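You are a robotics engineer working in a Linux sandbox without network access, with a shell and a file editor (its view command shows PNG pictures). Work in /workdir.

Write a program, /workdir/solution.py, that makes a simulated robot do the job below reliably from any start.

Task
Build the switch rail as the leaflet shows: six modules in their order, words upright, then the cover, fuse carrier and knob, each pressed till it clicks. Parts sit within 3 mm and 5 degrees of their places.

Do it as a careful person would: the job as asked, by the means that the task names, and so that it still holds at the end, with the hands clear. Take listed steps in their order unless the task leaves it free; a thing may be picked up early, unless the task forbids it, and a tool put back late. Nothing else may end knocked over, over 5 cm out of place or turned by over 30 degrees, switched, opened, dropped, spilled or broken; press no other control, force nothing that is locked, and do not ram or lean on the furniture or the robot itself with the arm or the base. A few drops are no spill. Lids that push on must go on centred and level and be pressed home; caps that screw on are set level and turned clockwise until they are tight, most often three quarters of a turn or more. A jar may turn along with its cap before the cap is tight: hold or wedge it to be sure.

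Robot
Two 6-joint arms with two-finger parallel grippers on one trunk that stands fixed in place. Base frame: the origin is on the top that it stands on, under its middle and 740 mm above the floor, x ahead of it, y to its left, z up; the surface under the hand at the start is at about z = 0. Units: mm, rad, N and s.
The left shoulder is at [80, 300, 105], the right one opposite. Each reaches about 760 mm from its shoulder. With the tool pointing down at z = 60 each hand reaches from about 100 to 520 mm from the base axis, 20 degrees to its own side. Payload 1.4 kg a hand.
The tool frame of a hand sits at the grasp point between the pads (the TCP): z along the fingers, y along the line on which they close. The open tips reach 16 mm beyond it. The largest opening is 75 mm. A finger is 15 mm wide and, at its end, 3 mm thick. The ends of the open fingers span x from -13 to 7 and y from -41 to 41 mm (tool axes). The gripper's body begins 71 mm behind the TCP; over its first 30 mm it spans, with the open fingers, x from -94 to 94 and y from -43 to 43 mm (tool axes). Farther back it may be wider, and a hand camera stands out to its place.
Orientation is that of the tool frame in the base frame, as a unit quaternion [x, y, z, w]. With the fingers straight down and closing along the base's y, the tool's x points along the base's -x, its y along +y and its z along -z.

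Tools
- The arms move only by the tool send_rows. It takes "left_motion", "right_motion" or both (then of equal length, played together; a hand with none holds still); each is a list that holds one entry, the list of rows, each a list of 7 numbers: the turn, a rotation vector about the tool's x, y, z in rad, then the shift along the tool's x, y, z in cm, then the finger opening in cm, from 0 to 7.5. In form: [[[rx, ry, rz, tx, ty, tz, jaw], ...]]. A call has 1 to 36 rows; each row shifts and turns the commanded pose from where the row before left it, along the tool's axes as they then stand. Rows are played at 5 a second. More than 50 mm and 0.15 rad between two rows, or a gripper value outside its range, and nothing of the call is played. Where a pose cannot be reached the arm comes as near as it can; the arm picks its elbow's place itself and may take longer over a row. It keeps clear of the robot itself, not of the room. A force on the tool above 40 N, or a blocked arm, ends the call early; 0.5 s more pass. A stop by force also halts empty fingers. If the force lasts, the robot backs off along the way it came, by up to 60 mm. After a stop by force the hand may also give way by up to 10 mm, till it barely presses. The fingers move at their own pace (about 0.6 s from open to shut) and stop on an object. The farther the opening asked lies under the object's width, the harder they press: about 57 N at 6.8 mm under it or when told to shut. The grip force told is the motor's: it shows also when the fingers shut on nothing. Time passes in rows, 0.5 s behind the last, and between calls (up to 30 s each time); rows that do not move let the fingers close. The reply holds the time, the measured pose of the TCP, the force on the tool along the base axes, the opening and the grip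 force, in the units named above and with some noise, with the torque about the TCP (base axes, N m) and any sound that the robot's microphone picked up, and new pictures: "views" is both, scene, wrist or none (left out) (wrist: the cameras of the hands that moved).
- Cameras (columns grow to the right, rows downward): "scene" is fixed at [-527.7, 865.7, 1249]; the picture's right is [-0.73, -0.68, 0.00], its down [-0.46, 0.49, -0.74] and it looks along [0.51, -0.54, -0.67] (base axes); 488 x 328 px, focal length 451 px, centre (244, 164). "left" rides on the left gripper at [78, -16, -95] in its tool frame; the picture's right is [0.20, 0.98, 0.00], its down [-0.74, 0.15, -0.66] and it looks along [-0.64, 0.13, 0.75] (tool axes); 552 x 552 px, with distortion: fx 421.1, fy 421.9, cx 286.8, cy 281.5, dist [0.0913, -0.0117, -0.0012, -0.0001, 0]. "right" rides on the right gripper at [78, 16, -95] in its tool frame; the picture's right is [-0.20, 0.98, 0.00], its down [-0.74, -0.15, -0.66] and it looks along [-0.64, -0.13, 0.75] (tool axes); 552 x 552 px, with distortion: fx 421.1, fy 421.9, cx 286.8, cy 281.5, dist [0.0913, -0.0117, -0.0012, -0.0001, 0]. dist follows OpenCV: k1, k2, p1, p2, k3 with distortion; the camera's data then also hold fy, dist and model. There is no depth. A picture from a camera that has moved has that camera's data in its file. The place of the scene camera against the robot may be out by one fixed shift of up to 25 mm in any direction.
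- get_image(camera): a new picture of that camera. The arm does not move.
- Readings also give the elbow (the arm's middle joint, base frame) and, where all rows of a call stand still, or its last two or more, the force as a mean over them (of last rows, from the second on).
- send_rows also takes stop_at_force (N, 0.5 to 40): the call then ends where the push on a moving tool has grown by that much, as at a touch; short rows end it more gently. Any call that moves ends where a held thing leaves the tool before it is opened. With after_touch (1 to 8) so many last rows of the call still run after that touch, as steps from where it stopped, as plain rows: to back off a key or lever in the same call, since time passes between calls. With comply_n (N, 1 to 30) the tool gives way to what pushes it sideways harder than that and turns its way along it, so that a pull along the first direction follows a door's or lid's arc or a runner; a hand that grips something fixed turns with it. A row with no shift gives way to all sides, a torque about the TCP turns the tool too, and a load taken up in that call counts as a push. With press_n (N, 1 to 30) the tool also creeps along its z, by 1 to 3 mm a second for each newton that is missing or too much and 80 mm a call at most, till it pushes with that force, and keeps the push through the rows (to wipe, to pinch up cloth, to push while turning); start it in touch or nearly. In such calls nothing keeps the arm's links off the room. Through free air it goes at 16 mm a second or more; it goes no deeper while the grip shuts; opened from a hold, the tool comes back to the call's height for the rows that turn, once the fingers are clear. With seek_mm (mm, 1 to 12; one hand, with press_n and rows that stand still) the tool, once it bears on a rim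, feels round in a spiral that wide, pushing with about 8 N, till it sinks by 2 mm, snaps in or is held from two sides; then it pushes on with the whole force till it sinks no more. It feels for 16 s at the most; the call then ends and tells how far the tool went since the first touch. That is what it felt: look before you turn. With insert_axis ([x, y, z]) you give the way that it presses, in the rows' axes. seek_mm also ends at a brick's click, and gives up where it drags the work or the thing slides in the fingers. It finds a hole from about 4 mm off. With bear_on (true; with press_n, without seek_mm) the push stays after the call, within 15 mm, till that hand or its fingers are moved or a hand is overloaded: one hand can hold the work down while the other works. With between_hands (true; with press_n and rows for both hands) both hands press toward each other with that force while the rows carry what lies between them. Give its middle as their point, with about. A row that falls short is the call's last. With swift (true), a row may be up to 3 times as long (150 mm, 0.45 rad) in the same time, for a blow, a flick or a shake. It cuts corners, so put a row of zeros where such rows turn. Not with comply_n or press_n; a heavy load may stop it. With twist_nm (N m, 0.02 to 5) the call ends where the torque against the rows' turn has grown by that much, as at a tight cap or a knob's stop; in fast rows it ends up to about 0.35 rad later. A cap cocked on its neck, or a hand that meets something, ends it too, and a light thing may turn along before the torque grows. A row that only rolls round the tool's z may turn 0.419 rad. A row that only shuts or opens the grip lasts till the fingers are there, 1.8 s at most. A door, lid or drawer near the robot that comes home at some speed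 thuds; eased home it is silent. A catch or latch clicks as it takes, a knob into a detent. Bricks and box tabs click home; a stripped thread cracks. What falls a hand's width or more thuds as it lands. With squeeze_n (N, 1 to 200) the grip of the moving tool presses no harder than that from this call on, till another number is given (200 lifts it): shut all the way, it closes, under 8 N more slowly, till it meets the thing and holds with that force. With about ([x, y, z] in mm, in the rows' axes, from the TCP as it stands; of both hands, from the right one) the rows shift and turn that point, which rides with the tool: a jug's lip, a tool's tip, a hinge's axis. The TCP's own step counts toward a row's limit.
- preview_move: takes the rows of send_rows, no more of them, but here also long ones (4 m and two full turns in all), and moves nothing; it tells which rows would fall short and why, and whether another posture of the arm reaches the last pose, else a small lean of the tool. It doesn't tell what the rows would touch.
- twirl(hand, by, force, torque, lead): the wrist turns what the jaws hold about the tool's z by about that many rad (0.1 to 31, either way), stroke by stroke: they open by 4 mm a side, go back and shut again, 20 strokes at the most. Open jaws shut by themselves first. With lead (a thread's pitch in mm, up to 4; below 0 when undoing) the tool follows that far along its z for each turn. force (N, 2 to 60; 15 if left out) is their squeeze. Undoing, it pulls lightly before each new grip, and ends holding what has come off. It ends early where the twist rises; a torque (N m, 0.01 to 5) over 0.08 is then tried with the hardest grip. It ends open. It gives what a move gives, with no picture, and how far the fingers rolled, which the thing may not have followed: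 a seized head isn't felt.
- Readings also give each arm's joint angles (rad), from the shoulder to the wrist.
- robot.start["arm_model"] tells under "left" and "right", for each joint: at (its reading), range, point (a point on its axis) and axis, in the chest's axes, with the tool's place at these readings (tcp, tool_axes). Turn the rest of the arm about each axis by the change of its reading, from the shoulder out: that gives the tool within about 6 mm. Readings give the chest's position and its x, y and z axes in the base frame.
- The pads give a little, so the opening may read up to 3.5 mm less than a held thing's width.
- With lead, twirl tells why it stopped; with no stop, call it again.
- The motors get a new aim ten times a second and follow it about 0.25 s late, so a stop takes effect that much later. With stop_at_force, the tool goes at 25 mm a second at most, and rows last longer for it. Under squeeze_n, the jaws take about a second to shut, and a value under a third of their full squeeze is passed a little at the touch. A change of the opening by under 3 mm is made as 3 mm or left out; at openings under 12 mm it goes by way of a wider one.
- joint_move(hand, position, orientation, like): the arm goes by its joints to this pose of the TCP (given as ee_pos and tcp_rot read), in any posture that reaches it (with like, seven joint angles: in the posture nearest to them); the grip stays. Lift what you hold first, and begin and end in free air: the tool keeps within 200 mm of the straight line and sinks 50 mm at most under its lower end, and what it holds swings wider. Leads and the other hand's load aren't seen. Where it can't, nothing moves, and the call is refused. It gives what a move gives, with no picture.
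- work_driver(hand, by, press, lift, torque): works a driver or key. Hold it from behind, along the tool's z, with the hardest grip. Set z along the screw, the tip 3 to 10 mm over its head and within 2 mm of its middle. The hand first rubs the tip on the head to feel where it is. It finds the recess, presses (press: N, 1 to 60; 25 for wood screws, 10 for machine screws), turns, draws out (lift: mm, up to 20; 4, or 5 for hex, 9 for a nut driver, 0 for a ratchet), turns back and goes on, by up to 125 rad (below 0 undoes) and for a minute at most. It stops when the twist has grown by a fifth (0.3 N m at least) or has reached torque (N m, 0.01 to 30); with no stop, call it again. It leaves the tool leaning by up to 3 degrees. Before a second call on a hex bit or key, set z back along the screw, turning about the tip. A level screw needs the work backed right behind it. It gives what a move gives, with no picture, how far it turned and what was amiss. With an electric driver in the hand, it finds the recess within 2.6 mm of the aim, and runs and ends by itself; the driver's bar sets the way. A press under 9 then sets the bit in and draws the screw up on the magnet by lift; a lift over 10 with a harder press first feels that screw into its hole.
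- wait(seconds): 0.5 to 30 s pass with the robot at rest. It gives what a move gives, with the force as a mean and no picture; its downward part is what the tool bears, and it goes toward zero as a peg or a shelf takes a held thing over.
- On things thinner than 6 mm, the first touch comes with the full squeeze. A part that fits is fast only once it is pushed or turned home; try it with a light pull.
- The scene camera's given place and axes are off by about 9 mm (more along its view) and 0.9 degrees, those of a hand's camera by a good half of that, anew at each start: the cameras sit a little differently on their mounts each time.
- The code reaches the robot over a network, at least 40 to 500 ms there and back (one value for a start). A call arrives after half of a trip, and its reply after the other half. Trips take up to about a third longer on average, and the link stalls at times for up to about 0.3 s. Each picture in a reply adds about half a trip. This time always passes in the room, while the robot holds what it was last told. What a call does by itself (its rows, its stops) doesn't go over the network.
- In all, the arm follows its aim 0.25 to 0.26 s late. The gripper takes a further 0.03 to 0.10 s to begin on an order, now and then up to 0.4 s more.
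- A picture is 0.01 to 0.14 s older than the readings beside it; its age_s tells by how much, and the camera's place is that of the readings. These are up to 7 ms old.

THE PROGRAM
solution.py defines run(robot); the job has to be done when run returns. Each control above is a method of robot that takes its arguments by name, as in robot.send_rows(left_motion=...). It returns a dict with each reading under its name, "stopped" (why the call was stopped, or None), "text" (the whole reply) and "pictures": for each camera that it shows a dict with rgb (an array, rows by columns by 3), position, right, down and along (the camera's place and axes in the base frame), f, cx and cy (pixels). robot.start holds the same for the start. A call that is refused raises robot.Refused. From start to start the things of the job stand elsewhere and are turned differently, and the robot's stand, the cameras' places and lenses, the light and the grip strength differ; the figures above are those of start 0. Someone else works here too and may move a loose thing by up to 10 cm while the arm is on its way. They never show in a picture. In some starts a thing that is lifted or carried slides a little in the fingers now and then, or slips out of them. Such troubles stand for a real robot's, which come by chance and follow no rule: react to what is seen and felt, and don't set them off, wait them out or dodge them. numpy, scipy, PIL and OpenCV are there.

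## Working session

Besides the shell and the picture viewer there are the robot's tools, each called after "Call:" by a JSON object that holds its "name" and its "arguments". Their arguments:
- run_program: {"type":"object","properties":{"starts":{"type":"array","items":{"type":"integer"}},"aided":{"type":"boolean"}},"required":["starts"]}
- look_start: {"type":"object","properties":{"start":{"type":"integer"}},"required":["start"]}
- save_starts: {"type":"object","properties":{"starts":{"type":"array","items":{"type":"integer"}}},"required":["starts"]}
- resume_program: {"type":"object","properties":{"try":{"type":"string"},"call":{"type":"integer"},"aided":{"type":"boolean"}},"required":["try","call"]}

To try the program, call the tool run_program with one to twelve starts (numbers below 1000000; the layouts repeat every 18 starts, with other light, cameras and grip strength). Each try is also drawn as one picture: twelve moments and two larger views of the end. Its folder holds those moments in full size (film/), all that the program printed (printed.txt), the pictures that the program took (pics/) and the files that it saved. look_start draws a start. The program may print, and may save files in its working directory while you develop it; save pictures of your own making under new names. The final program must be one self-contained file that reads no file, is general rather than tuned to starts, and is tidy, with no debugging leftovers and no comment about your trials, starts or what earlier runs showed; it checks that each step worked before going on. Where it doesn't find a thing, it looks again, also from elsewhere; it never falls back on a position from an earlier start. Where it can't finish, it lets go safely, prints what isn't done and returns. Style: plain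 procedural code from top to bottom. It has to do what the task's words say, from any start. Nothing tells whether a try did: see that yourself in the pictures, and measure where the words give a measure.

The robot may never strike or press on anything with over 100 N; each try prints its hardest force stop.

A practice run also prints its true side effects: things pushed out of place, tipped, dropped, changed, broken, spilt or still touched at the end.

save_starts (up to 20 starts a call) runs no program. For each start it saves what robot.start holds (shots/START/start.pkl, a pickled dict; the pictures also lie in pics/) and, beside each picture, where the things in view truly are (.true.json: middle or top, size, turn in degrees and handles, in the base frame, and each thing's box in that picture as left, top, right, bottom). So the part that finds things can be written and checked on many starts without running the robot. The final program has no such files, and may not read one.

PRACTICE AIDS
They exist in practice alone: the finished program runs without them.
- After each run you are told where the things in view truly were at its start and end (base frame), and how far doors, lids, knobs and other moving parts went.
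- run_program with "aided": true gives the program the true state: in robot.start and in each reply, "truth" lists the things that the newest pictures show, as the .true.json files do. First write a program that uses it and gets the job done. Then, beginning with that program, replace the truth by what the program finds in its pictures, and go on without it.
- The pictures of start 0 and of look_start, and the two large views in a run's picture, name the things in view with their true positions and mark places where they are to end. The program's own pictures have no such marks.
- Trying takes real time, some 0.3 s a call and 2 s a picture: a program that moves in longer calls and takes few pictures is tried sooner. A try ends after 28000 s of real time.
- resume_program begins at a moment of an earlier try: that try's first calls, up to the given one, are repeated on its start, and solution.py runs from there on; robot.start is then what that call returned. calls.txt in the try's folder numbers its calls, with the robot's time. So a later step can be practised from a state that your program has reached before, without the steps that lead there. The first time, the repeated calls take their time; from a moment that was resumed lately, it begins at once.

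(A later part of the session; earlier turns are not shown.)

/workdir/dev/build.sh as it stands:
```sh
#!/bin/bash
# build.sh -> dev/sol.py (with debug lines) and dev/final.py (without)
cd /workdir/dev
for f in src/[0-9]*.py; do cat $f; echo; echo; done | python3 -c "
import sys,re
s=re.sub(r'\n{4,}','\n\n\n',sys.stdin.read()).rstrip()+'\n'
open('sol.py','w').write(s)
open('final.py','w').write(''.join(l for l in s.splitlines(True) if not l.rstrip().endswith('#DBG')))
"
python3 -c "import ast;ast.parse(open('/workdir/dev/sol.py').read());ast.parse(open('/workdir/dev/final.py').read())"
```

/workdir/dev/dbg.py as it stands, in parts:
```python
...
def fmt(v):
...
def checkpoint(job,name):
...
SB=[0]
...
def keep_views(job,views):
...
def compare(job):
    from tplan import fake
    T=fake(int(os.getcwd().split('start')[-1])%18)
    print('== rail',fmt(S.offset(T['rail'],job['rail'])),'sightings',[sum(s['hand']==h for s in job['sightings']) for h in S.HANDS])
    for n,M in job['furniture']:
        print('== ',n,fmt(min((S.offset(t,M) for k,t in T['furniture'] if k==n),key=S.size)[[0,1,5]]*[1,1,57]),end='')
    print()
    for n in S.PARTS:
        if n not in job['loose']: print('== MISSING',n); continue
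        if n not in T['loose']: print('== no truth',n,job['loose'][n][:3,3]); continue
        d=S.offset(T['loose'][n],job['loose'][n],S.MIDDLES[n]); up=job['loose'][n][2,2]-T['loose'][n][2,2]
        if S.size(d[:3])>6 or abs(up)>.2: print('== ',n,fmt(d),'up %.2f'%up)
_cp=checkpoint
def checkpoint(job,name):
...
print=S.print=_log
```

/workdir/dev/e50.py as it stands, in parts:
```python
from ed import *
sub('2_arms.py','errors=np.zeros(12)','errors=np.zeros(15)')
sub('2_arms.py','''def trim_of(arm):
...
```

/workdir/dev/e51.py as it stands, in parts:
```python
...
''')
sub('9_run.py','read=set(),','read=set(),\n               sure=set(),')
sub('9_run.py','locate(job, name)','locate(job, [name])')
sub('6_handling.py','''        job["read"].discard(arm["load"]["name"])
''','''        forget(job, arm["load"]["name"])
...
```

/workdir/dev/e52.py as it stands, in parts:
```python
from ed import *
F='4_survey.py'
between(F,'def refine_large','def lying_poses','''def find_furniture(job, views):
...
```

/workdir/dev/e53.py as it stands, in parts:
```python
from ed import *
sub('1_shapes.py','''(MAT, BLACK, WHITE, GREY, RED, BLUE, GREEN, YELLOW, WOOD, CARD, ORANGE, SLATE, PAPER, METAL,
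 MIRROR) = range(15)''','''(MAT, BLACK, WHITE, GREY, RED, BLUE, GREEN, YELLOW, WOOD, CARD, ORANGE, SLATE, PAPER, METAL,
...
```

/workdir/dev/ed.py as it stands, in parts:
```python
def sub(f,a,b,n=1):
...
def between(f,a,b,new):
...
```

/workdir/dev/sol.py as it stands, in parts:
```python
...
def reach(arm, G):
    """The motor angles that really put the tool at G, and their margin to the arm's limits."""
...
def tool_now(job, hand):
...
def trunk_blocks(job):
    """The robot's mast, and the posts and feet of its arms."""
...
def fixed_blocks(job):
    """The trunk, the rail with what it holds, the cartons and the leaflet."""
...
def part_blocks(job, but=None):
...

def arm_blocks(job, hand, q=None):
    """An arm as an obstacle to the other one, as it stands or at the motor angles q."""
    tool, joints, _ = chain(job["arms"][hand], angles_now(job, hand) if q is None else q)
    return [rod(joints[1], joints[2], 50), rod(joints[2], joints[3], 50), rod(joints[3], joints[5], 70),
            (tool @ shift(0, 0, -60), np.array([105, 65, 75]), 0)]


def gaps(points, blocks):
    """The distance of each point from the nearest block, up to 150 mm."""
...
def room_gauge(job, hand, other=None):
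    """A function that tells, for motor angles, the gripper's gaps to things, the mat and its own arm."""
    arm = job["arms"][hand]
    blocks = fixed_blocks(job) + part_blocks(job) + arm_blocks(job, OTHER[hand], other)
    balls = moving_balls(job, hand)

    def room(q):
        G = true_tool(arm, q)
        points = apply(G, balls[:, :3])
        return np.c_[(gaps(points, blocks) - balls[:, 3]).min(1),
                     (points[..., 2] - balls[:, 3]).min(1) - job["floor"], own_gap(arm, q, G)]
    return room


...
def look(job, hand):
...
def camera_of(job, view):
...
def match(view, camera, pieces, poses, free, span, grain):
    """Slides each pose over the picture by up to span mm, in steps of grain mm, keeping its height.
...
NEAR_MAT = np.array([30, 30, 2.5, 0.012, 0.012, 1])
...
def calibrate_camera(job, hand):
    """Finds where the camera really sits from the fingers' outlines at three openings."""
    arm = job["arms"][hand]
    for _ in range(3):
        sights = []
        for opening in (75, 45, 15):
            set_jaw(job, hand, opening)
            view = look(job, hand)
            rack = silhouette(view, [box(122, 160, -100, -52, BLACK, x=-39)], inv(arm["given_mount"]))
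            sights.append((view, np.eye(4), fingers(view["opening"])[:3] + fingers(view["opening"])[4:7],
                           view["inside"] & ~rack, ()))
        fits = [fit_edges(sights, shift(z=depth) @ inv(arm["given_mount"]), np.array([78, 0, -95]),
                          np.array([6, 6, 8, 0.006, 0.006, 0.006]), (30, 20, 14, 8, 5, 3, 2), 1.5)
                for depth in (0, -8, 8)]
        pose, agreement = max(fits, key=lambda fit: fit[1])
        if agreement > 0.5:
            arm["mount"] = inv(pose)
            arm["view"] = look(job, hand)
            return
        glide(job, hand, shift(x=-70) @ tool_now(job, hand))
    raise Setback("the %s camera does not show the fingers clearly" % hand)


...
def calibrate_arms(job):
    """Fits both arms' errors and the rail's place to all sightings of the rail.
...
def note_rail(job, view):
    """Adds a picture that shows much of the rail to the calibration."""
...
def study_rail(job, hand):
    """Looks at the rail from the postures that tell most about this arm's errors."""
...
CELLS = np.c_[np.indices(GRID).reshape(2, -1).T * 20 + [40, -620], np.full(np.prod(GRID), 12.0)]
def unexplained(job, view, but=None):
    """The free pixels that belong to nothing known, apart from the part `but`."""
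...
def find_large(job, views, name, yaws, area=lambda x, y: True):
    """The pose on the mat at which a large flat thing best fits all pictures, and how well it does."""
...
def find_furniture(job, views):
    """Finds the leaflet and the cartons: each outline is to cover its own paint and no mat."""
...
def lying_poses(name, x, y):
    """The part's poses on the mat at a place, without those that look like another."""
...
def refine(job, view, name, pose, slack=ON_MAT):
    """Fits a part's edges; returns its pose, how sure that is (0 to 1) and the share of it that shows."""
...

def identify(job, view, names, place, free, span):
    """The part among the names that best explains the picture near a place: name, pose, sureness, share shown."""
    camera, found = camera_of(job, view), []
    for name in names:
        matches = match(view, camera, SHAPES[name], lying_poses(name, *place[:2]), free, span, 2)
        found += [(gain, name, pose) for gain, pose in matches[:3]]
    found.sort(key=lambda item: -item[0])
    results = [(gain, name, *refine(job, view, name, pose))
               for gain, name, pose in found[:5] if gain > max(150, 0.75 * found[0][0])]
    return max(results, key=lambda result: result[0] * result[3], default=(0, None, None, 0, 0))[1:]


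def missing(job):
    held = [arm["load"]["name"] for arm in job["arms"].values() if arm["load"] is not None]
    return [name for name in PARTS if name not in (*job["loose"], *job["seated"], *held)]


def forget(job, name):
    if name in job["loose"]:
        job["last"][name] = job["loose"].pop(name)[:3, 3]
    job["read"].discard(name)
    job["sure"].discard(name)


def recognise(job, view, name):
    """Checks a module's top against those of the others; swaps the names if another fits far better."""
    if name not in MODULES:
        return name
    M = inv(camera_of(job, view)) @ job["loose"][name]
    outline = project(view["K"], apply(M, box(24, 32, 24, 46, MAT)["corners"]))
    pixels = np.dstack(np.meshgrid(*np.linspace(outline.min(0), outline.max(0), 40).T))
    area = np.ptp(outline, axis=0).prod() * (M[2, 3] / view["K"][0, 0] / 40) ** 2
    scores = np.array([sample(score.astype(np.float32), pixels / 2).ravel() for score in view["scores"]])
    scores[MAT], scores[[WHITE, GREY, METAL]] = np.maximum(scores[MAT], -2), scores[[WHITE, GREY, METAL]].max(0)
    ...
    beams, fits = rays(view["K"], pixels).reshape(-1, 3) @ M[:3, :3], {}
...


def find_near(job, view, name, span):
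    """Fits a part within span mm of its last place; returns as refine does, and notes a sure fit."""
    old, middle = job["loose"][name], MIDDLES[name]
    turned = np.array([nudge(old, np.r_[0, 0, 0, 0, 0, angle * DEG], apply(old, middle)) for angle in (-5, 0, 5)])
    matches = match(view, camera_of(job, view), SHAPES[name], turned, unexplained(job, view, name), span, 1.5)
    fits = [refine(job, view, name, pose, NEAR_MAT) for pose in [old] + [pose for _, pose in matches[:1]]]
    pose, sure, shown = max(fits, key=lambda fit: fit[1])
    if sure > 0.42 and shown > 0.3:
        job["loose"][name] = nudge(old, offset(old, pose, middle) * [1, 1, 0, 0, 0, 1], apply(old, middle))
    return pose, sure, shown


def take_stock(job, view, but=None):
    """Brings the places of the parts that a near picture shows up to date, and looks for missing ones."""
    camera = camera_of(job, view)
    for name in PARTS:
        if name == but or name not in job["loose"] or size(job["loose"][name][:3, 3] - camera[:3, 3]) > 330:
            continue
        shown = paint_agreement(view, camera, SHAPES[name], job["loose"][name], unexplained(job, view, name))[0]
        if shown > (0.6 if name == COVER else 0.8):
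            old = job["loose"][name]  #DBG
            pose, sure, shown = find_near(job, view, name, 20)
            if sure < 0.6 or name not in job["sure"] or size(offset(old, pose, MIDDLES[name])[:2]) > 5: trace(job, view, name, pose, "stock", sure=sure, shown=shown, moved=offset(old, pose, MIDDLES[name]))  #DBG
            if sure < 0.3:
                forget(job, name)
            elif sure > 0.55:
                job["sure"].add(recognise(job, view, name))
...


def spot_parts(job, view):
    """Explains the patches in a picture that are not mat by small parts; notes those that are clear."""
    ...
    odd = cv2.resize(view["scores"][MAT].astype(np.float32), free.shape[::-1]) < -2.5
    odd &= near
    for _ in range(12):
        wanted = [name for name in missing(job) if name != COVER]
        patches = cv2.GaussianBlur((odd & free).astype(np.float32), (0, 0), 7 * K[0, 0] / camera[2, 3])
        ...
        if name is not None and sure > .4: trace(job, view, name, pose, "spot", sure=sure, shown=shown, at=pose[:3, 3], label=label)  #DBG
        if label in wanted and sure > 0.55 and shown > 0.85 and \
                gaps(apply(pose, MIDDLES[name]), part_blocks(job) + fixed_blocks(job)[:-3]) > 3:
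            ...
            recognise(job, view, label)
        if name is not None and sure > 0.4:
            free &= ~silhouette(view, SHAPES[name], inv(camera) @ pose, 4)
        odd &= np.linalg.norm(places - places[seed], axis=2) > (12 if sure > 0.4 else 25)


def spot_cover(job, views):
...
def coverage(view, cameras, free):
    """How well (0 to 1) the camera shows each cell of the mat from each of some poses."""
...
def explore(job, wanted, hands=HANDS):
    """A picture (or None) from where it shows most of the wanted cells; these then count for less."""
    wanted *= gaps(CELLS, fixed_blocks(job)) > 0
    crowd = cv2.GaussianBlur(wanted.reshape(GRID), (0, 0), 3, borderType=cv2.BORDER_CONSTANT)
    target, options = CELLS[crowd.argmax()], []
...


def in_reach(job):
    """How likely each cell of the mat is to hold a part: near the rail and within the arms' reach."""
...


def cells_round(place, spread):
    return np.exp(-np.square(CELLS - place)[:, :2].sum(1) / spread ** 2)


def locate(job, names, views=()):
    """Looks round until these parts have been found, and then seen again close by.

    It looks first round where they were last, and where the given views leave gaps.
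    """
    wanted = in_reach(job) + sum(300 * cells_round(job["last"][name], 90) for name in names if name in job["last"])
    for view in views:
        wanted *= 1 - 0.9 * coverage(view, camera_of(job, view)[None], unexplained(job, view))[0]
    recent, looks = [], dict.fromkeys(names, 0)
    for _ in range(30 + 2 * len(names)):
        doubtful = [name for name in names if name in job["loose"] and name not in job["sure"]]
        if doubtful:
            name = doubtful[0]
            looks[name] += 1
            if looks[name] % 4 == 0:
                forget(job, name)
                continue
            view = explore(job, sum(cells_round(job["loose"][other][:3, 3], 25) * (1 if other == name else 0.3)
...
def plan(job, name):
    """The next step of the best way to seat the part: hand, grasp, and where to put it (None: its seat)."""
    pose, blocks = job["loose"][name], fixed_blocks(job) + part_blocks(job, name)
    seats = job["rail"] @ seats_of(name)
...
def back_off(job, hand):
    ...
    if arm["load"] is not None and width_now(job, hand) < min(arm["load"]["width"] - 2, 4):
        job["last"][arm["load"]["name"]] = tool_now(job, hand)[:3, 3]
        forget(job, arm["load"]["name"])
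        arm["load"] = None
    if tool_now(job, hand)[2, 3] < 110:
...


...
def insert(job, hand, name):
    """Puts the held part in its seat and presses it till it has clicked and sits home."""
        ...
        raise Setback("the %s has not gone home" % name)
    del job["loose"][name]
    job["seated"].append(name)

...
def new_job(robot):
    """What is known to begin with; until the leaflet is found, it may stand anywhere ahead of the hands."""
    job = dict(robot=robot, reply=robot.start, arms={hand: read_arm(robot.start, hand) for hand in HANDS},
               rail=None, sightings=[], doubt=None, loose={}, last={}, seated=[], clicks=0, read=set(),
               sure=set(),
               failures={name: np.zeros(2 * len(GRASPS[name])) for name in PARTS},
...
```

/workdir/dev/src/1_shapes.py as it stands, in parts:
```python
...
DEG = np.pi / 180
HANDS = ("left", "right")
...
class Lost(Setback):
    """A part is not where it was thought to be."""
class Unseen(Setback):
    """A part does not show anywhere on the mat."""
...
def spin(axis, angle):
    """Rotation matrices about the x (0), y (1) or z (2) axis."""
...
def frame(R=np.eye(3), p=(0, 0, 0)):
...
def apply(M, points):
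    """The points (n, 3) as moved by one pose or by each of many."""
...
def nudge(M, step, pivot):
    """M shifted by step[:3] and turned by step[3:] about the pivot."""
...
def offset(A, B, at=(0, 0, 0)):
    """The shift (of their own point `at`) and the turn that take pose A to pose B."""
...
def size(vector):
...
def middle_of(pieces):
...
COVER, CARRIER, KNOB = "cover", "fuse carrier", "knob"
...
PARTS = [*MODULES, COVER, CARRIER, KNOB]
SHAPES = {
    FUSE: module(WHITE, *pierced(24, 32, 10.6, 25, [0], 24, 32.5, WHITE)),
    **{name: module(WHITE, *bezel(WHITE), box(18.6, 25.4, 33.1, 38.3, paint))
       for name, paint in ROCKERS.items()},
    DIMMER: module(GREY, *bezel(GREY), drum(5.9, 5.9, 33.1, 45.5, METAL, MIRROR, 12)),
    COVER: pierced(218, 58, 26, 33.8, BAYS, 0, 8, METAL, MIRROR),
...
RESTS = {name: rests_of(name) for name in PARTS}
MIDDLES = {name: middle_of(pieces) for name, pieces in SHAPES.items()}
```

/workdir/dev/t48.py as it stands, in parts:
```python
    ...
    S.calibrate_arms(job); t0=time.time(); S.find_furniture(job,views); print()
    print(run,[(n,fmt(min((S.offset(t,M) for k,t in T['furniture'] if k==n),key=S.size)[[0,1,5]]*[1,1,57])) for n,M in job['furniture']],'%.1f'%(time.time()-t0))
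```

```bash
cd /workdir/dev; cat > e54.py <<'E'
from ed import *
F='4_survey.py'
between(F,'def identify','def missing','''def identify(job, view, names, place, free, span):
    """The part among the names that best explains the picture near a place: name, pose, sureness, share shown."""
    camera, found = camera_of(job, view), []
    for name in names:
        rests = []
        for gain, pose in match(view, camera, SHAPES[name], lying_poses(name, *place[:2]), free, span, 2):
            rests.append(tuple(pose[2, :3].round(1)))
            found += [(gain, name, pose)] * (rests.count(rests[-1]) <= 2)
    found.sort(key=lambda item: -item[0])
    results = [(gain, name, *refine(job, view, name, pose))
               for gain, name, pose in found[:10] if gain > max(150, 0.75 * found[0][0])]
    return max(results, key=lambda result: result[0] * result[3] ** 2, default=(0, None, None, 0, 0))[1:]


''')
between(F,'def forget','def recognise','''def cells_round(place, spread):
    return np.exp(-np.square(CELLS - place)[:, :2].sum(1) / spread ** 2)


def in_reach(job):
    """How likely each cell of the mat is to hold a part: near the rail and within the arms' reach."""
    stretch = np.min([np.linalg.norm(CELLS - arm["points"][0], axis=1) for arm in job["arms"].values()], axis=0)
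    middle = 0 if job["rail"] is None else job["rail"][1, 3]
    near = np.clip((560 - stretch) / 80, 0, 1) * np.clip((560 - abs(CELLS[:, 1] - middle)) / 150, 0.05, 1)
    return near * (gaps(CELLS, trunk_blocks(job)) > 0)


def forget(job, name, place):
    """Takes a part for missing; it is to be looked for round the place first, then everywhere."""
    job["loose"].pop(name, None)
    job["read"].discard(name)
    job["sure"].discard(name)
    job["wanted"] = np.maximum(job["wanted"], 0.1 * in_reach(job)) + 30 * cells_round(place, 90)


''')
between(F,'def find_near','def take_stock','''def find_near(job, view, name, span):
    """Fits a part within span mm of its last place; returns as refine does, and notes a sure fit."""
    old, middle, free = job["loose"][name], MIDDLES[name], unexplained(job, view, name)
    turned = np.array([nudge(old, np.r_[0, 0, 0, 0, 0, angle * DEG], apply(old, middle)) for angle in (-5, 0, 5)])
    matches = match(view, camera_of(job, view), SHAPES[name], turned, free, span, 1.5)
    fits = [refine(job, view, name, pose, NEAR_MAT) for pose in [old] + [pose for _, pose in matches[:1]]]
    pose, sure, shown = max(fits, key=lambda fit: fit[1])
    if name != COVER and sure < (0.85 if name == CARRIER else 0.6):
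        other = identify(job, view, [name], apply(old, middle), free, span)[1:]
        if other[1] > max(sure + 0.1, 0.55) and other[2] > 0.6:
            pose, sure, shown = other
            old = frame(p=(*apply(pose, middle)[:2], 0)) @ min(
                RESTS[name], key=lambda rest: size(rest[2, :3] - pose[2, :3]))
            old = nudge(old, np.r_[0, 0, 0, 0, 0, offset(old, pose)[5]], old[:3, 3] * 0 + apply(old, middle))
            job["read"].discard(name)
    if sure > 0.42 and shown > 0.3:
        job["loose"][name] = nudge(old, offset(old, pose, middle) * [1, 1, 0, 0, 0, 1], apply(old, middle))
    return pose, sure, shown


''')
sub(F,'''            pose, sure, shown = other
            old = frame(p=(*apply(pose, middle)[:2], 0)) @ min(
                RESTS[name], key=lambda rest: size(rest[2, :3] - pose[2, :3]))
            old = nudge(old, np.r_[0, 0, 0, 0, 0, offset(old, pose)[5]], old[:3, 3] * 0 + apply(old, middle))
            job["read"].discard(name)
    if sure > 0.42 and shown > 0.3:
        job["loose"][name] = nudge(old, offset(old, pose, middle) * [1, 1, 0, 0, 0, 1], apply(old, middle))
''','''            pose, sure, shown = other
            job["read"].discard(name)
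    if sure > 0.42 and shown > 0.3:
        job["loose"][name] = at_rest(name, pose)
''')
sub('1_shapes.py','''MIDDLES = {name: middle_of(pieces) for name, pieces in SHAPES.items()}
''','''MIDDLES = {name: middle_of(pieces) for name, pieces in SHAPES.items()}


def at_rest(name, pose):
    """The nearest pose in which the part lies on the mat."""
    rest = min(RESTS[name], key=lambda rest: size(rest[2, :3] - pose[2, :3]))
    R = pose[:3, :3] @ rest[:3, :3].T
    return frame(spin(2, np.arctan2(R[1, 0] - R[0, 1], R[0, 0] + R[1, 1])), apply(pose, MIDDLES[name]) * [1, 1, 0]) @ rest
''')
sub(F,'''            if sure < 0.3:
                forget(job, name)
''','''            if sure < (0.3 if name in job["sure"] else 0.45):
                forget(job, name, job["loose"][name][:3, 3])
''')
sub(F,'''    odd &= near
''','''    odd &= near
    job["wanted"] *= 1 - 0.85 * coverage(view, camera[None], free)[0]
''')
between(F,'        if label in wanted and sure > 0.55','        if name is not None and sure > 0.4:\n            free','''        if label in wanted and sure > 0.5 and gaps(apply(pose, MIDDLES[name]), all_blocks(job)) > 3:
            if sure > 0.55 and shown > 0.85:
                job["loose"][label] = at_rest(label, pose)
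                recognise(job, view, label)
            else:
                job["wanted"] += 20 * sure ** 4 * cells_round(pose[:3, 3], 30)
''')
sub('2_arms.py','''def arm_blocks(''','''def all_blocks(job, but=None):
    return fixed_blocks(job) + part_blocks(job, but)


def arm_blocks(''')
sub('2_arms.py','fixed_blocks(job) + part_blocks(job) + arm_blocks','all_blocks(job) + arm_blocks')
sub('5_plan.py','fixed_blocks(job) + part_blocks(job, name)','all_blocks(job, name)')
sub('5_plan.py','fixed_blocks(job) + part_blocks(job)','all_blocks(job)')
sub(F,'''    wanted *= gaps(CELLS, fixed_blocks(job)) > 0
    crowd''','''    crowd''')
sub(F,'''    view = look(job, hand)
    wanted *= 1 - 0.85 * coverage(view, camera_of(job, view)[None], unexplained(job, view))[0]
    return view
''','''    wanted *= 1 - 0.6 * shown
    return look(job, hand)
''')
s=open('src/'+F).read(); i=s.rindex('def in_reach')
open('src/'+F,'w').write(s[:i]+'''def locate(job, names):
    """Looks round until these parts have been found, and then seen again close by."""
    recent, looks = [], dict.fromkeys(names, 0)
    for _ in range(30 + 2 * len(names)):
        doubtful = [name for name in names if name in job["loose"] and name not in job["sure"]]
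        if doubtful:
            name = doubtful[0]
            looks[name] += 1
            if looks[name] % 4 == 0:
                forget(job, name, job["loose"][name][:3, 3])
                continue
            view = explore(job, sum(cells_round(job["loose"][other][:3, 3], 25) * (1 if other == name else 0.3)
                                    for other in doubtful))
        elif set(names) & set(missing(job)):
            job["wanted"] *= gaps(CELLS, fixed_blocks(job)) > 0
            view = explore(job, job["wanted"])
        else:
            return
        if view is not None:
            recent = [*recent[-2:], view]
            take_stock(job, view)
            if COVER in missing(job):
                spot_cover(job, recent)
    raise Unseen("not in sight: %s" % ", ".join(name for name in names if name not in job["sure"]))


def find_rail(job):
    """Looks over the mat with both hands and calibrates them on the rail; returns the pictures."""
    views = []
    for hand in HANDS:
        wanted = in_reach(job) * (CELLS[:, 1] * job["arms"][hand]["points"][0, 1] >= 0)
        views += filter(None, (explore(job, wanted, [hand]) for _ in range(6)))
    job["rail"], fit = find_large(job, views, "rail", np.arange(-130, -49, 4) * DEG,
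                                  lambda x, y: (abs(x - 290) < 170) & (abs(y) < 300))
    print("    rail fit %.2f" % fit, job["rail"][:2, 3])  #DBG
    calibrate_arms(job)
    for view in views:
        note_rail(job, view)
    for hand in HANDS[::-1]:
        views += study_rail(job, hand)
    return views


def survey(job):
    """Calibrates cameras and arms, and finds the rail, the things to keep clear of and the parts."""
    for hand in HANDS:
        calibrate_camera(job, hand)
    try:
        views = find_rail(job)
    except Setback:
        job["rail"], job["sightings"] = None, []
        views = find_rail(job)
    job["wanted"] = in_reach(job)
    unseen = job["wanted"] * np.prod([1 - 0.85 * coverage(view, camera_of(job, view)[None], view["free"])[0]
                                      for view in views], axis=0)
    for hand in HANDS:
        wanted = unseen * (CELLS[:, 1] * job["arms"][hand]["points"][0, 1] >= 0)
        views += filter(None, (explore(job, wanted, [hand]) for _ in range(3)))
    keep_views(job, views)  #DBG
    find_furniture(job, views)
    job["floor"] = 35
    spot_cover(job, views)
    for view in views:
        spot_parts(job, view)
    locate(job, PARTS)
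''')
sub('9_run.py','last={}, ','')
sub('9_run.py','sure=set(),','sure=set(), wanted=None,')
sub('6_handling.py','''    old = job["loose"][name]  #DBG
''','''    old = job["loose"][name]
''')
sub('6_handling.py','''        forget(job, name)
        raise Lost("the %s is not where it was" % name)
''','''        forget(job, name, old[:3, 3])
        raise Lost("the %s is not where it was" % name)
    if size(offset(old, pose)[3:]) > 0.35 and not (name == KNOB and pose[2, 2] > 0.9):
        raise Lost("the %s lies differently" % name)
''')
sub('6_handling.py','''    job["last"][name] = job["loose"].pop(name)[:3, 3]
''','''    del job["loose"][name]
''')
sub('6_handling.py','''        job["last"][arm["load"]["name"]] = tool_now(job, hand)[:3, 3]
        forget(job, arm["load"]["name"])
''','''        forget(job, arm["load"]["name"], tool_now(job, hand)[:3, 3])
''')
E
python3 e54.py; ./build.sh; grep -n '"last"' sol.py
cat > /workdir/solution.py <<'E'
import sys,os; sys.path.insert(0,'/workdir/dev'); os.environ['KEEPV']='1'
from dbg import *
def run(robot):
    job=S.new_job(robot)
    try: S.survey(job)
    except S.Setback as e: print('FAIL',e)
    checkpoint(job,'survey'); print('== t %.0f'%job['reply']['t'])
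E
```

```text
(no output)
```

Call:
{"name": "run_program", "arguments": {"starts": [23,24,26,27,28,29]}}

```text
start 23: the program ran to its end; ended at 267 s after 89 calls; force stops 0; side effects: none; picture: runs/026_start23/film.png
truly, at the start (base frame, mm): white fuse module middle [407.0, -464.0, 17.0], turned 103.0 degrees; blue fridge module middle [342.0, 129.0, 14.0], turned -7.0 degrees; green washer module middle [390.0, -341.0, 14.0], turned -117.0 degrees; yellow hood module middle [192.0, -174.0, 14.0], turned -47.0 degrees; grey dimmer module middle [95.0, 89.0, 14.0], turned -52.0 degrees; switch rail cover middle [429.0, -84.0, 4.0], turned 78.0 degrees; black fuse carrier middle [279.0, -312.0, 10.0], turned 8.0 degrees; dimmer knob middle [212.0, -56.0, 9.0], turned 98.0 degrees; rail housing carton middle [515.0, 360.0, 30.0], turned -92.0 degrees; switch rail leaflet middle [603.0, -236.0, 133.0], turned -88.0 degrees; rail module carton middle [515.0, -640.0, 30.0], turned -88.0 degrees
truly, at the end (base frame, mm): white fuse module middle [407.0, -464.0, 17.0], turned 103.0 degrees; green washer module middle [390.0, -341.0, 14.0], turned -117.0 degrees; yellow hood module middle [192.0, -174.0, 14.0], turned -47.0 degrees; grey dimmer module middle [95.0, 89.0, 14.0], turned -52.0 degrees; switch rail cover middle [429.0, -84.0, 4.0], turned 78.0 degrees; black fuse carrier middle [279.0, -312.0, 10.0], turned 8.0 degrees; dimmer knob middle [212.0, -56.0, 9.0], turned 98.0 degrees; switch rail leaflet middle [603.0, -236.0, 133.0], turned -88.0 degrees; rail housing carton middle [515.0, 360.0, 30.0], turned -92.0 degrees; rail module carton middle [515.0, -640.0, 30.0], turned -88.0 degrees
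== rail [1.1 -2.5 0.0 0.0 0.0 -0.3] sightings [4, 6]
==  leaflet [3.1 -3.0 -0.3]==  carton [0.5 0.2 -0.3]==  carton [1.4 -3.5 0.6]==  white fuse module [0.3 -7.0 0.0 0.0 0.0 -0.0] up 0.00
==  red oven module [1.9 -6.5 0.0 -0.2 0.2 -0.0] up -0.01
==  green washer module [1.2 -7.3 0.0 -0.3 0.1 -0.7] up -0.01
== no truth fuse carrier [ 277.07 -314.65    0.  ]
== t 267

start 24: the program ran to its end; ended at 272 s after 82 calls; force stops 0; side effects: none; picture: runs/026_start24/film.png
truly, at the start (base frame, mm): white fuse module middle [335.0, -371.0, 17.0], turned 97.0 degrees; red oven module middle [139.0, -191.0, 14.0], turned -43.0 degrees; blue fridge module middle [401.0, 138.0, 14.0], turned -19.0 degrees; green washer module middle [316.0, -305.0, 14.0], turned -15.0 degrees; yellow hood module middle [368.0, -12.0, 14.0], turned 99.0 degrees; grey dimmer module middle [271.0, 322.0, 14.0], turned -91.0 degrees; switch rail cover middle [466.0, -101.0, 4.0], turned 89.0 degrees; black fuse carrier middle [383.0, -108.0, 10.0], turned -10.0 degrees; dimmer knob middle [483.0, 238.0, 9.0], turned -91.0 degrees; rail module carton middle [515.0, -490.0, 30.0], turned -88.0 degrees; rail housing carton middle [515.0, 510.0, 30.0], turned -92.0 degrees; switch rail leaflet middle [624.0, 10.0, 133.0], turned -90.0 degrees
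truly, at the end (base frame, mm): white fuse module middle [335.0, -371.0, 17.0], turned 97.0 degrees; red oven module middle [139.0, -191.0, 14.0], turned -43.0 degrees; blue fridge module middle [401.0, 138.0, 14.0], turned -19.0 degrees; green washer module middle [316.0, -305.0, 14.0], turned -15.0 degrees; yellow hood module middle [368.0, -12.0, 14.0], turned 99.0 degrees; grey dimmer module middle [271.0, 322.0, 14.0], turned -91.0 degrees; switch rail cover middle [466.0, -101.0, 4.0], turned 89.0 degrees; black fuse carrier middle [383.0, -108.0, 10.0], turned -10.0 degrees; dimmer knob middle [483.0, 238.0, 9.0], turned -91.0 degrees; rail housing carton middle [515.0, 510.0, 30.0], turned -92.0 degrees
== rail [2.9 -0.2 0.0 0.0 0.0 -0.3] sightings [5, 5]
==  leaflet [2.5 -0.5 -0.1]==  carton [-2.4 4.2 -1.5]==  carton [-0.8 -2.4 -0.6]== no truth fuse carrier [ 383.46 -109.43    0.  ]
== t 271

start 26: the program ran to its end; ended at 292 s after 89 calls; force stops 0; side effects: none; picture: runs/026_start26/film.png
truly, at the start (base frame, mm): white fuse module middle [464.0, -266.0, 17.0], turned 96.0 degrees; red oven module middle [192.0, -40.0, 14.0], turned 158.0 degrees; blue fridge module middle [137.0, 196.0, 14.0], turned 60.0 degrees; green washer module middle [390.0, -216.0, 14.0], turned 140.0 degrees; yellow hood module middle [419.0, 198.0, 14.0], turned 156.0 degrees; grey dimmer module middle [478.0, 35.0, 14.0], turned 133.0 degrees; switch rail cover middle [371.0, -17.0, 4.0], turned 91.0 degrees; black fuse carrier middle [141.0, -392.0, 10.0], turned -14.0 degrees; dimmer knob middle [239.0, 77.0, 9.0], turned -51.0 degrees; rail housing carton middle [515.0, 460.0, 30.0], turned -92.0 degrees; rail module carton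 middle [515.0, -540.0, 30.0], turned -88.0 degrees; switch rail leaflet middle [624.0, -40.0, 133.0], turned -90.0 degrees
truly, at the end (base frame, mm): white fuse module middle [464.0, -266.0, 17.0], turned 96.0 degrees; blue fridge module middle [137.0, 196.0, 14.0], turned 60.0 degrees; green washer module middle [390.0, -216.0, 14.0], turned 140.0 degrees; yellow hood module middle [419.0, 198.0, 14.0], turned 156.0 degrees; grey dimmer module middle [478.0, 35.0, 14.0], turned 133.0 degrees; switch rail cover middle [371.0, -17.0, 4.0], turned 91.0 degrees; black fuse carrier middle [141.0, -392.0, 10.0], turned -14.0 degrees; dimmer knob middle [239.0, 77.0, 9.0], turned -51.0 degrees; rail housing carton middle [515.0, 460.0, 30.0], turned -92.0 degrees; rail module carton middle [515.0, -540.0, 30.0], turned -88.0 degrees
== rail [2.8 -0.3 0.0 0.0 0.0 -0.1] sightings [4, 6]
==  leaflet [3.1 0.8 -0.3]==  carton [-0.7 4.1 -0.1]==  carton [-4.0 -1.1 -0.3]== no truth grey dimmer module [465.14  54.36  10.92]
== t 291

start 27: the program ran to its end; ended at 277 s after 87 calls; force stops 0; side effects: none; picture: runs/026_start27/film.png
truly, at the start (base frame, mm): white fuse module middle [165.0, -173.0, 17.0], turned -96.0 degrees; red oven module middle [288.0, -293.0, 14.0], turned -74.0 degrees; blue fridge module middle [309.0, 343.0, 14.0], turned 73.0 degrees; green washer module middle [366.0, -189.0, 14.0], turned 107.0 degrees; yellow hood module middle [347.0, 242.0, 14.0], turned -16.0 degrees; grey dimmer module middle [241.0, -113.0, 14.0], turned 151.0 degrees; switch rail cover middle [406.0, 46.0, 4.0], turned -93.0 degrees; black fuse carrier middle [157.0, -34.0, 10.0], turned 70.0 degrees; dimmer knob middle [303.0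, 126.0, 9.0], turned 57.0 degrees; rail housing carton middle [515.0, 460.0, 30.0], turned -92.0 degrees; rail module carton middle [515.0, -540.0, 30.0], turned -88.0 degrees; switch rail leaflet middle [608.0, -49.0, 133.0], turned -93.0 degrees
truly, at the end (base frame, mm): white fuse module middle [165.0, -173.0, 17.0], turned -96.0 degrees; red oven module middle [288.0, -293.0, 14.0], turned -74.0 degrees; blue fridge module middle [309.0, 343.0, 14.0], turned 73.0 degrees; green washer module middle [366.0, -189.0, 14.0], turned 107.0 degrees; yellow hood module middle [347.0, 242.0, 14.0], turned -16.0 degrees; grey dimmer module middle [241.0, -113.0, 14.0], turned 151.0 degrees; switch rail cover middle [406.0, 46.0, 4.0], turned -93.0 degrees; black fuse carrier middle [157.0, -34.0, 10.0], turned 70.0 degrees; dimmer knob middle [303.0, 126.0, 9.0], turned 57.0 degrees; switch rail leaflet middle [608.0, -49.0, 133.0], turned -93.0 degrees; rail housing carton middle [515.0, 460.0, 30.0], turned -92.0 degrees
== rail [2.2 -1.2 0.0 0.0 0.0 -0.3] sightings [4, 6]
==  leaflet [2.4 -2.0 -0.6]==  carton [-1.8 3.6 0.1]==  carton [3.8 -3.9 -0.9]== t 276

start 28: the program ran to its end; ended at 262 s after 90 calls; force stops 0; side effects: none; picture: runs/026_start28/film.png
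truly, at the start (base frame, mm): white fuse module middle [234.0, -344.0, 17.0], turned 11.0 degrees; blue fridge module middle [448.0, 141.0, 14.0], turned 169.0 degrees; green washer module middle [287.0, -261.0, 14.0], turned 180.0 degrees; grey dimmer module middle [132.0, 164.0, 14.0], turned 68.0 degrees; switch rail cover middle [358.0, -27.0, 4.0], turned -78.0 degrees; black fuse carrier middle [195.0, -57.0, 10.0], turned -39.0 degrees; dimmer knob middle [153.0, 44.0, 9.0], turned 120.0 degrees; rail housing carton middle [465.0, 410.0, 30.0], turned -92.0 degrees; switch rail leaflet middle [553.0, -157.0, 133.0], turned -87.0 degrees; rail module carton middle [465.0, -590.0, 30.0], turned -88.0 degrees
truly, at the end (base frame, mm): white fuse module middle [234.0, -344.0, 17.0], turned 11.0 degrees; red oven module middle [152.0, -441.0, 14.0], turned -121.0 degrees; blue fridge module middle [448.0, 141.0, 14.0], turned 169.0 degrees; green washer module middle [287.0, -261.0, 14.0], turned 180.0 degrees; yellow hood module middle [288.0, 254.0, 14.0], turned -7.0 degrees; grey dimmer module middle [132.0, 164.0, 14.0], turned 68.0 degrees; switch rail cover middle [358.0, -27.0, 4.0], turned -78.0 degrees; black fuse carrier middle [195.0, -57.0, 10.0], turned -39.0 degrees; dimmer knob middle [153.0, 44.0, 9.0], turned 120.0 degrees; rail housing carton middle [465.0, 410.0, 30.0], turned -92.0 degrees; switch rail leaflet middle [553.0, -157.0, 133.0], turned -87.0 degrees
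== rail [3.2 -0.3 0.0 0.0 0.0 -0.3] sightings [4, 6]
==  leaflet [3.3 0.0 -0.6]==  carton [-0.9 2.9 -0.3]==  carton [-0.2 -2.8 -0.3]== no truth red oven module [ 141.08 -457.11   10.92]
==  fuse carrier [3.4 -1.1 -1.5 99.0 -79.9 -127.2] up -1.00
== t 262

start 29: the program ran to its end; ended at 242 s after 80 calls; force stops 0; side effects: none; picture: runs/026_start29/film.png
truly, at the start (base frame, mm): white fuse module middle [179.0, -32.0, 17.0], turned 89.0 degrees; red oven module middle [358.0, -196.0, 14.0], turned -41.0 degrees; blue fridge module middle [110.0, 54.0, 14.0], turned 147.0 degrees; green washer module middle [108.0, -156.0, 14.0], turned -30.0 degrees; yellow hood module middle [250.0, 217.0, 14.0], turned 20.0 degrees; grey dimmer module middle [401.0, 213.0, 14.0], turned -162.0 degrees; switch rail cover middle [357.0, 41.0, 4.0], turned -97.0 degrees; black fuse carrier middle [192.0, -105.0, 10.0], turned 144.0 degrees; dimmer knob middle [248.0, 292.0, 9.0], turned -31.0 degrees; rail module carton middle [465.0, -490.0, 30.0], turned -88.0 degrees; rail housing carton middle [465.0, 510.0, 30.0], turned -92.0 degrees; switch rail leaflet middle [574.0, 10.0, 133.0], turned -90.0 degrees
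truly, at the end (base frame, mm): white fuse module middle [179.0, -32.0, 17.0], turned 89.0 degrees; red oven module middle [358.0, -196.0, 14.0], turned -41.0 degrees; blue fridge module middle [110.0, 54.0, 14.0], turned 147.0 degrees; green washer module middle [108.0, -156.0, 14.0], turned -30.0 degrees; yellow hood module middle [250.0, 217.0, 14.0], turned 20.0 degrees; grey dimmer module middle [401.0, 213.0, 14.0], turned -162.0 degrees; switch rail cover middle [357.0, 41.0, 4.0], turned -97.0 degrees; black fuse carrier middle [192.0, -105.0, 10.0], turned 144.0 degrees; dimmer knob middle [248.0, 292.0, 9.0], turned -31.0 degrees; rail module carton middle [465.0, -490.0, 30.0], turned -88.0 degrees; rail housing carton middle [465.0, 510.0, 30.0], turned -92.0 degrees; switch rail leaflet middle [574.0, 10.0, 133.0], turned -90.0 degrees
== rail [2.2 0.7 0.0 0.0 0.0 -0.1] sightings [5, 5]
==  leaflet [3.3 0.0 -0.4]==  carton [16.7 1.4 -0.4]==  carton [7.0 -7.2 -1.9]== t 242
```

```bash
cd /workdir/dev
python3 - <<'E'
s=open('/workdir/dev/dbg.py').read()
s=s.replace("""*[1,1,57]),end='')
    print()""","""*[1,1,57]))""").replace("print('== ',n,fmt(min((S.offset(t,M) for k,t in T['furniture'] if k==n),key=S.size)[[0,1,5]]*[1,1,57]))","""d=min((S.offset(t,M) for k,t in T['furniture'] if k==n),key=S.size)[[0,1,5]]*[1,1,57]
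        if S.size(d)>12: print('== ',n,fmt(d))""").replace("print('== no truth',n,job['loose'][n][:3,3]); ","").replace("S.size(d[:3])>6 or","S.size(d[:3])>10 or")
s=s.replace("print('== rail',","print(' rail',")
open('/workdir/dev/dbg.py','w').write(s)
E
cat > /workdir/solution.py <<'E'
import sys,os; sys.path.insert(0,'/workdir/dev')
from dbg import *
def run(robot):
    try: S.run(robot)
    finally: print('== setbacks',SB[0],'cpu %.0f wall %.0f'%(time.process_time(),time.time()-T0))
E
cp /workdir/solution.py wrap_full.py
```

```text
(no output)
```

Call:
{"name": "run_program", "arguments": {"starts": [29,24]}}

```text
start 29: the program ran to its end; ended at 1124 s after 620 calls; force stops 0; side effects: none; picture: runs/027_start29/film.png
truly, at the start (base frame, mm): white fuse module middle [179.0, -32.0, 17.0], turned 89.0 degrees; red oven module middle [358.0, -196.0, 14.0], turned -41.0 degrees; blue fridge module middle [110.0, 54.0, 14.0], turned 147.0 degrees; green washer module middle [108.0, -156.0, 14.0], turned -30.0 degrees; yellow hood module middle [250.0, 217.0, 14.0], turned 20.0 degrees; grey dimmer module middle [401.0, 213.0, 14.0], turned -162.0 degrees; switch rail cover middle [357.0, 41.0, 4.0], turned -97.0 degrees; black fuse carrier middle [192.0, -105.0, 10.0], turned 144.0 degrees; dimmer knob middle [248.0, 292.0, 9.0], turned -31.0 degrees; rail module carton middle [465.0, -490.0, 30.0], turned -88.0 degrees; rail housing carton middle [465.0, 510.0, 30.0], turned -92.0 degrees; switch rail leaflet middle [574.0, 10.0, 133.0], turned -90.0 degrees
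truly, at the end (base frame, mm): red oven module middle [250.0, 56.0, 40.0], turned -90.0 degrees; blue fridge module middle [250.0, 26.0, 40.0], turned -90.0 degrees; green washer module middle [250.0, -6.0, 40.0], turned -90.0 degrees; yellow hood module middle [250.0, -37.0, 40.0], turned -90.0 degrees; grey dimmer module middle [250.0, -67.0, 43.0], turned 90.0 degrees; switch rail cover middle [250.0, 10.0, 48.0], turned -90.0 degrees; black fuse carrier middle [250.0, 87.0, 55.0], turned 90.0 degrees; dimmer knob middle [250.0, -67.0, 62.0], turned -86.0 degrees; rail module carton middle [465.0, -490.0, 30.0], turned -88.0 degrees; rail housing carton middle [465.0, 510.0, 30.0], turned -92.0 degrees
==  carton [17.0 1.8 -0.6]
All nine parts are fitted.
== setbacks 2 cpu 131 wall 963

start 24: the program ran to its end; ended at 1082 s after 531 calls; force stops 0; side effects: none; picture: runs/027_start24/film.png
truly, at the start (base frame, mm): white fuse module middle [335.0, -371.0, 17.0], turned 97.0 degrees; red oven module middle [139.0, -191.0, 14.0], turned -43.0 degrees; blue fridge module middle [401.0, 138.0, 14.0], turned -19.0 degrees; green washer module middle [316.0, -305.0, 14.0], turned -15.0 degrees; yellow hood module middle [368.0, -12.0, 14.0], turned 99.0 degrees; grey dimmer module middle [271.0, 322.0, 14.0], turned -91.0 degrees; switch rail cover middle [466.0, -101.0, 4.0], turned 89.0 degrees; black fuse carrier middle [383.0, -108.0, 10.0], turned -10.0 degrees; dimmer knob middle [483.0, 238.0, 9.0], turned -91.0 degrees; rail module carton middle [515.0, -490.0, 30.0], turned -88.0 degrees; rail housing carton middle [515.0, 510.0, 30.0], turned -92.0 degrees; switch rail leaflet middle [624.0, 10.0, 133.0], turned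 -90.0 degrees
truly, at the end (base frame, mm): white fuse module middle [300.0, 88.0, 37.0], turned 90.0 degrees; red oven module middle [300.0, 56.0, 40.0], turned -90.0 degrees; blue fridge module middle [300.0, 25.0, 40.0], turned -90.0 degrees; green washer module middle [300.0, -6.0, 40.0], turned -90.0 degrees; yellow hood module middle [300.0, -37.0, 40.0], turned -90.0 degrees; grey dimmer module middle [300.0, -67.0, 43.0], turned 90.0 degrees; switch rail cover middle [300.0, 10.0, 48.0], turned 90.0 degrees; black fuse carrier middle [300.0, 88.0, 55.0], turned -90.0 degrees; dimmer knob middle [300.0, -67.0, 62.0], turned 70.0 degrees; rail module carton middle [515.0, -490.0, 30.0], turned -88.0 degrees; rail housing carton middle [515.0, 510.0, 30.0], turned -92.0 degrees
All nine parts are fitted.
== setbacks 2 cpu 130 wall 901
```

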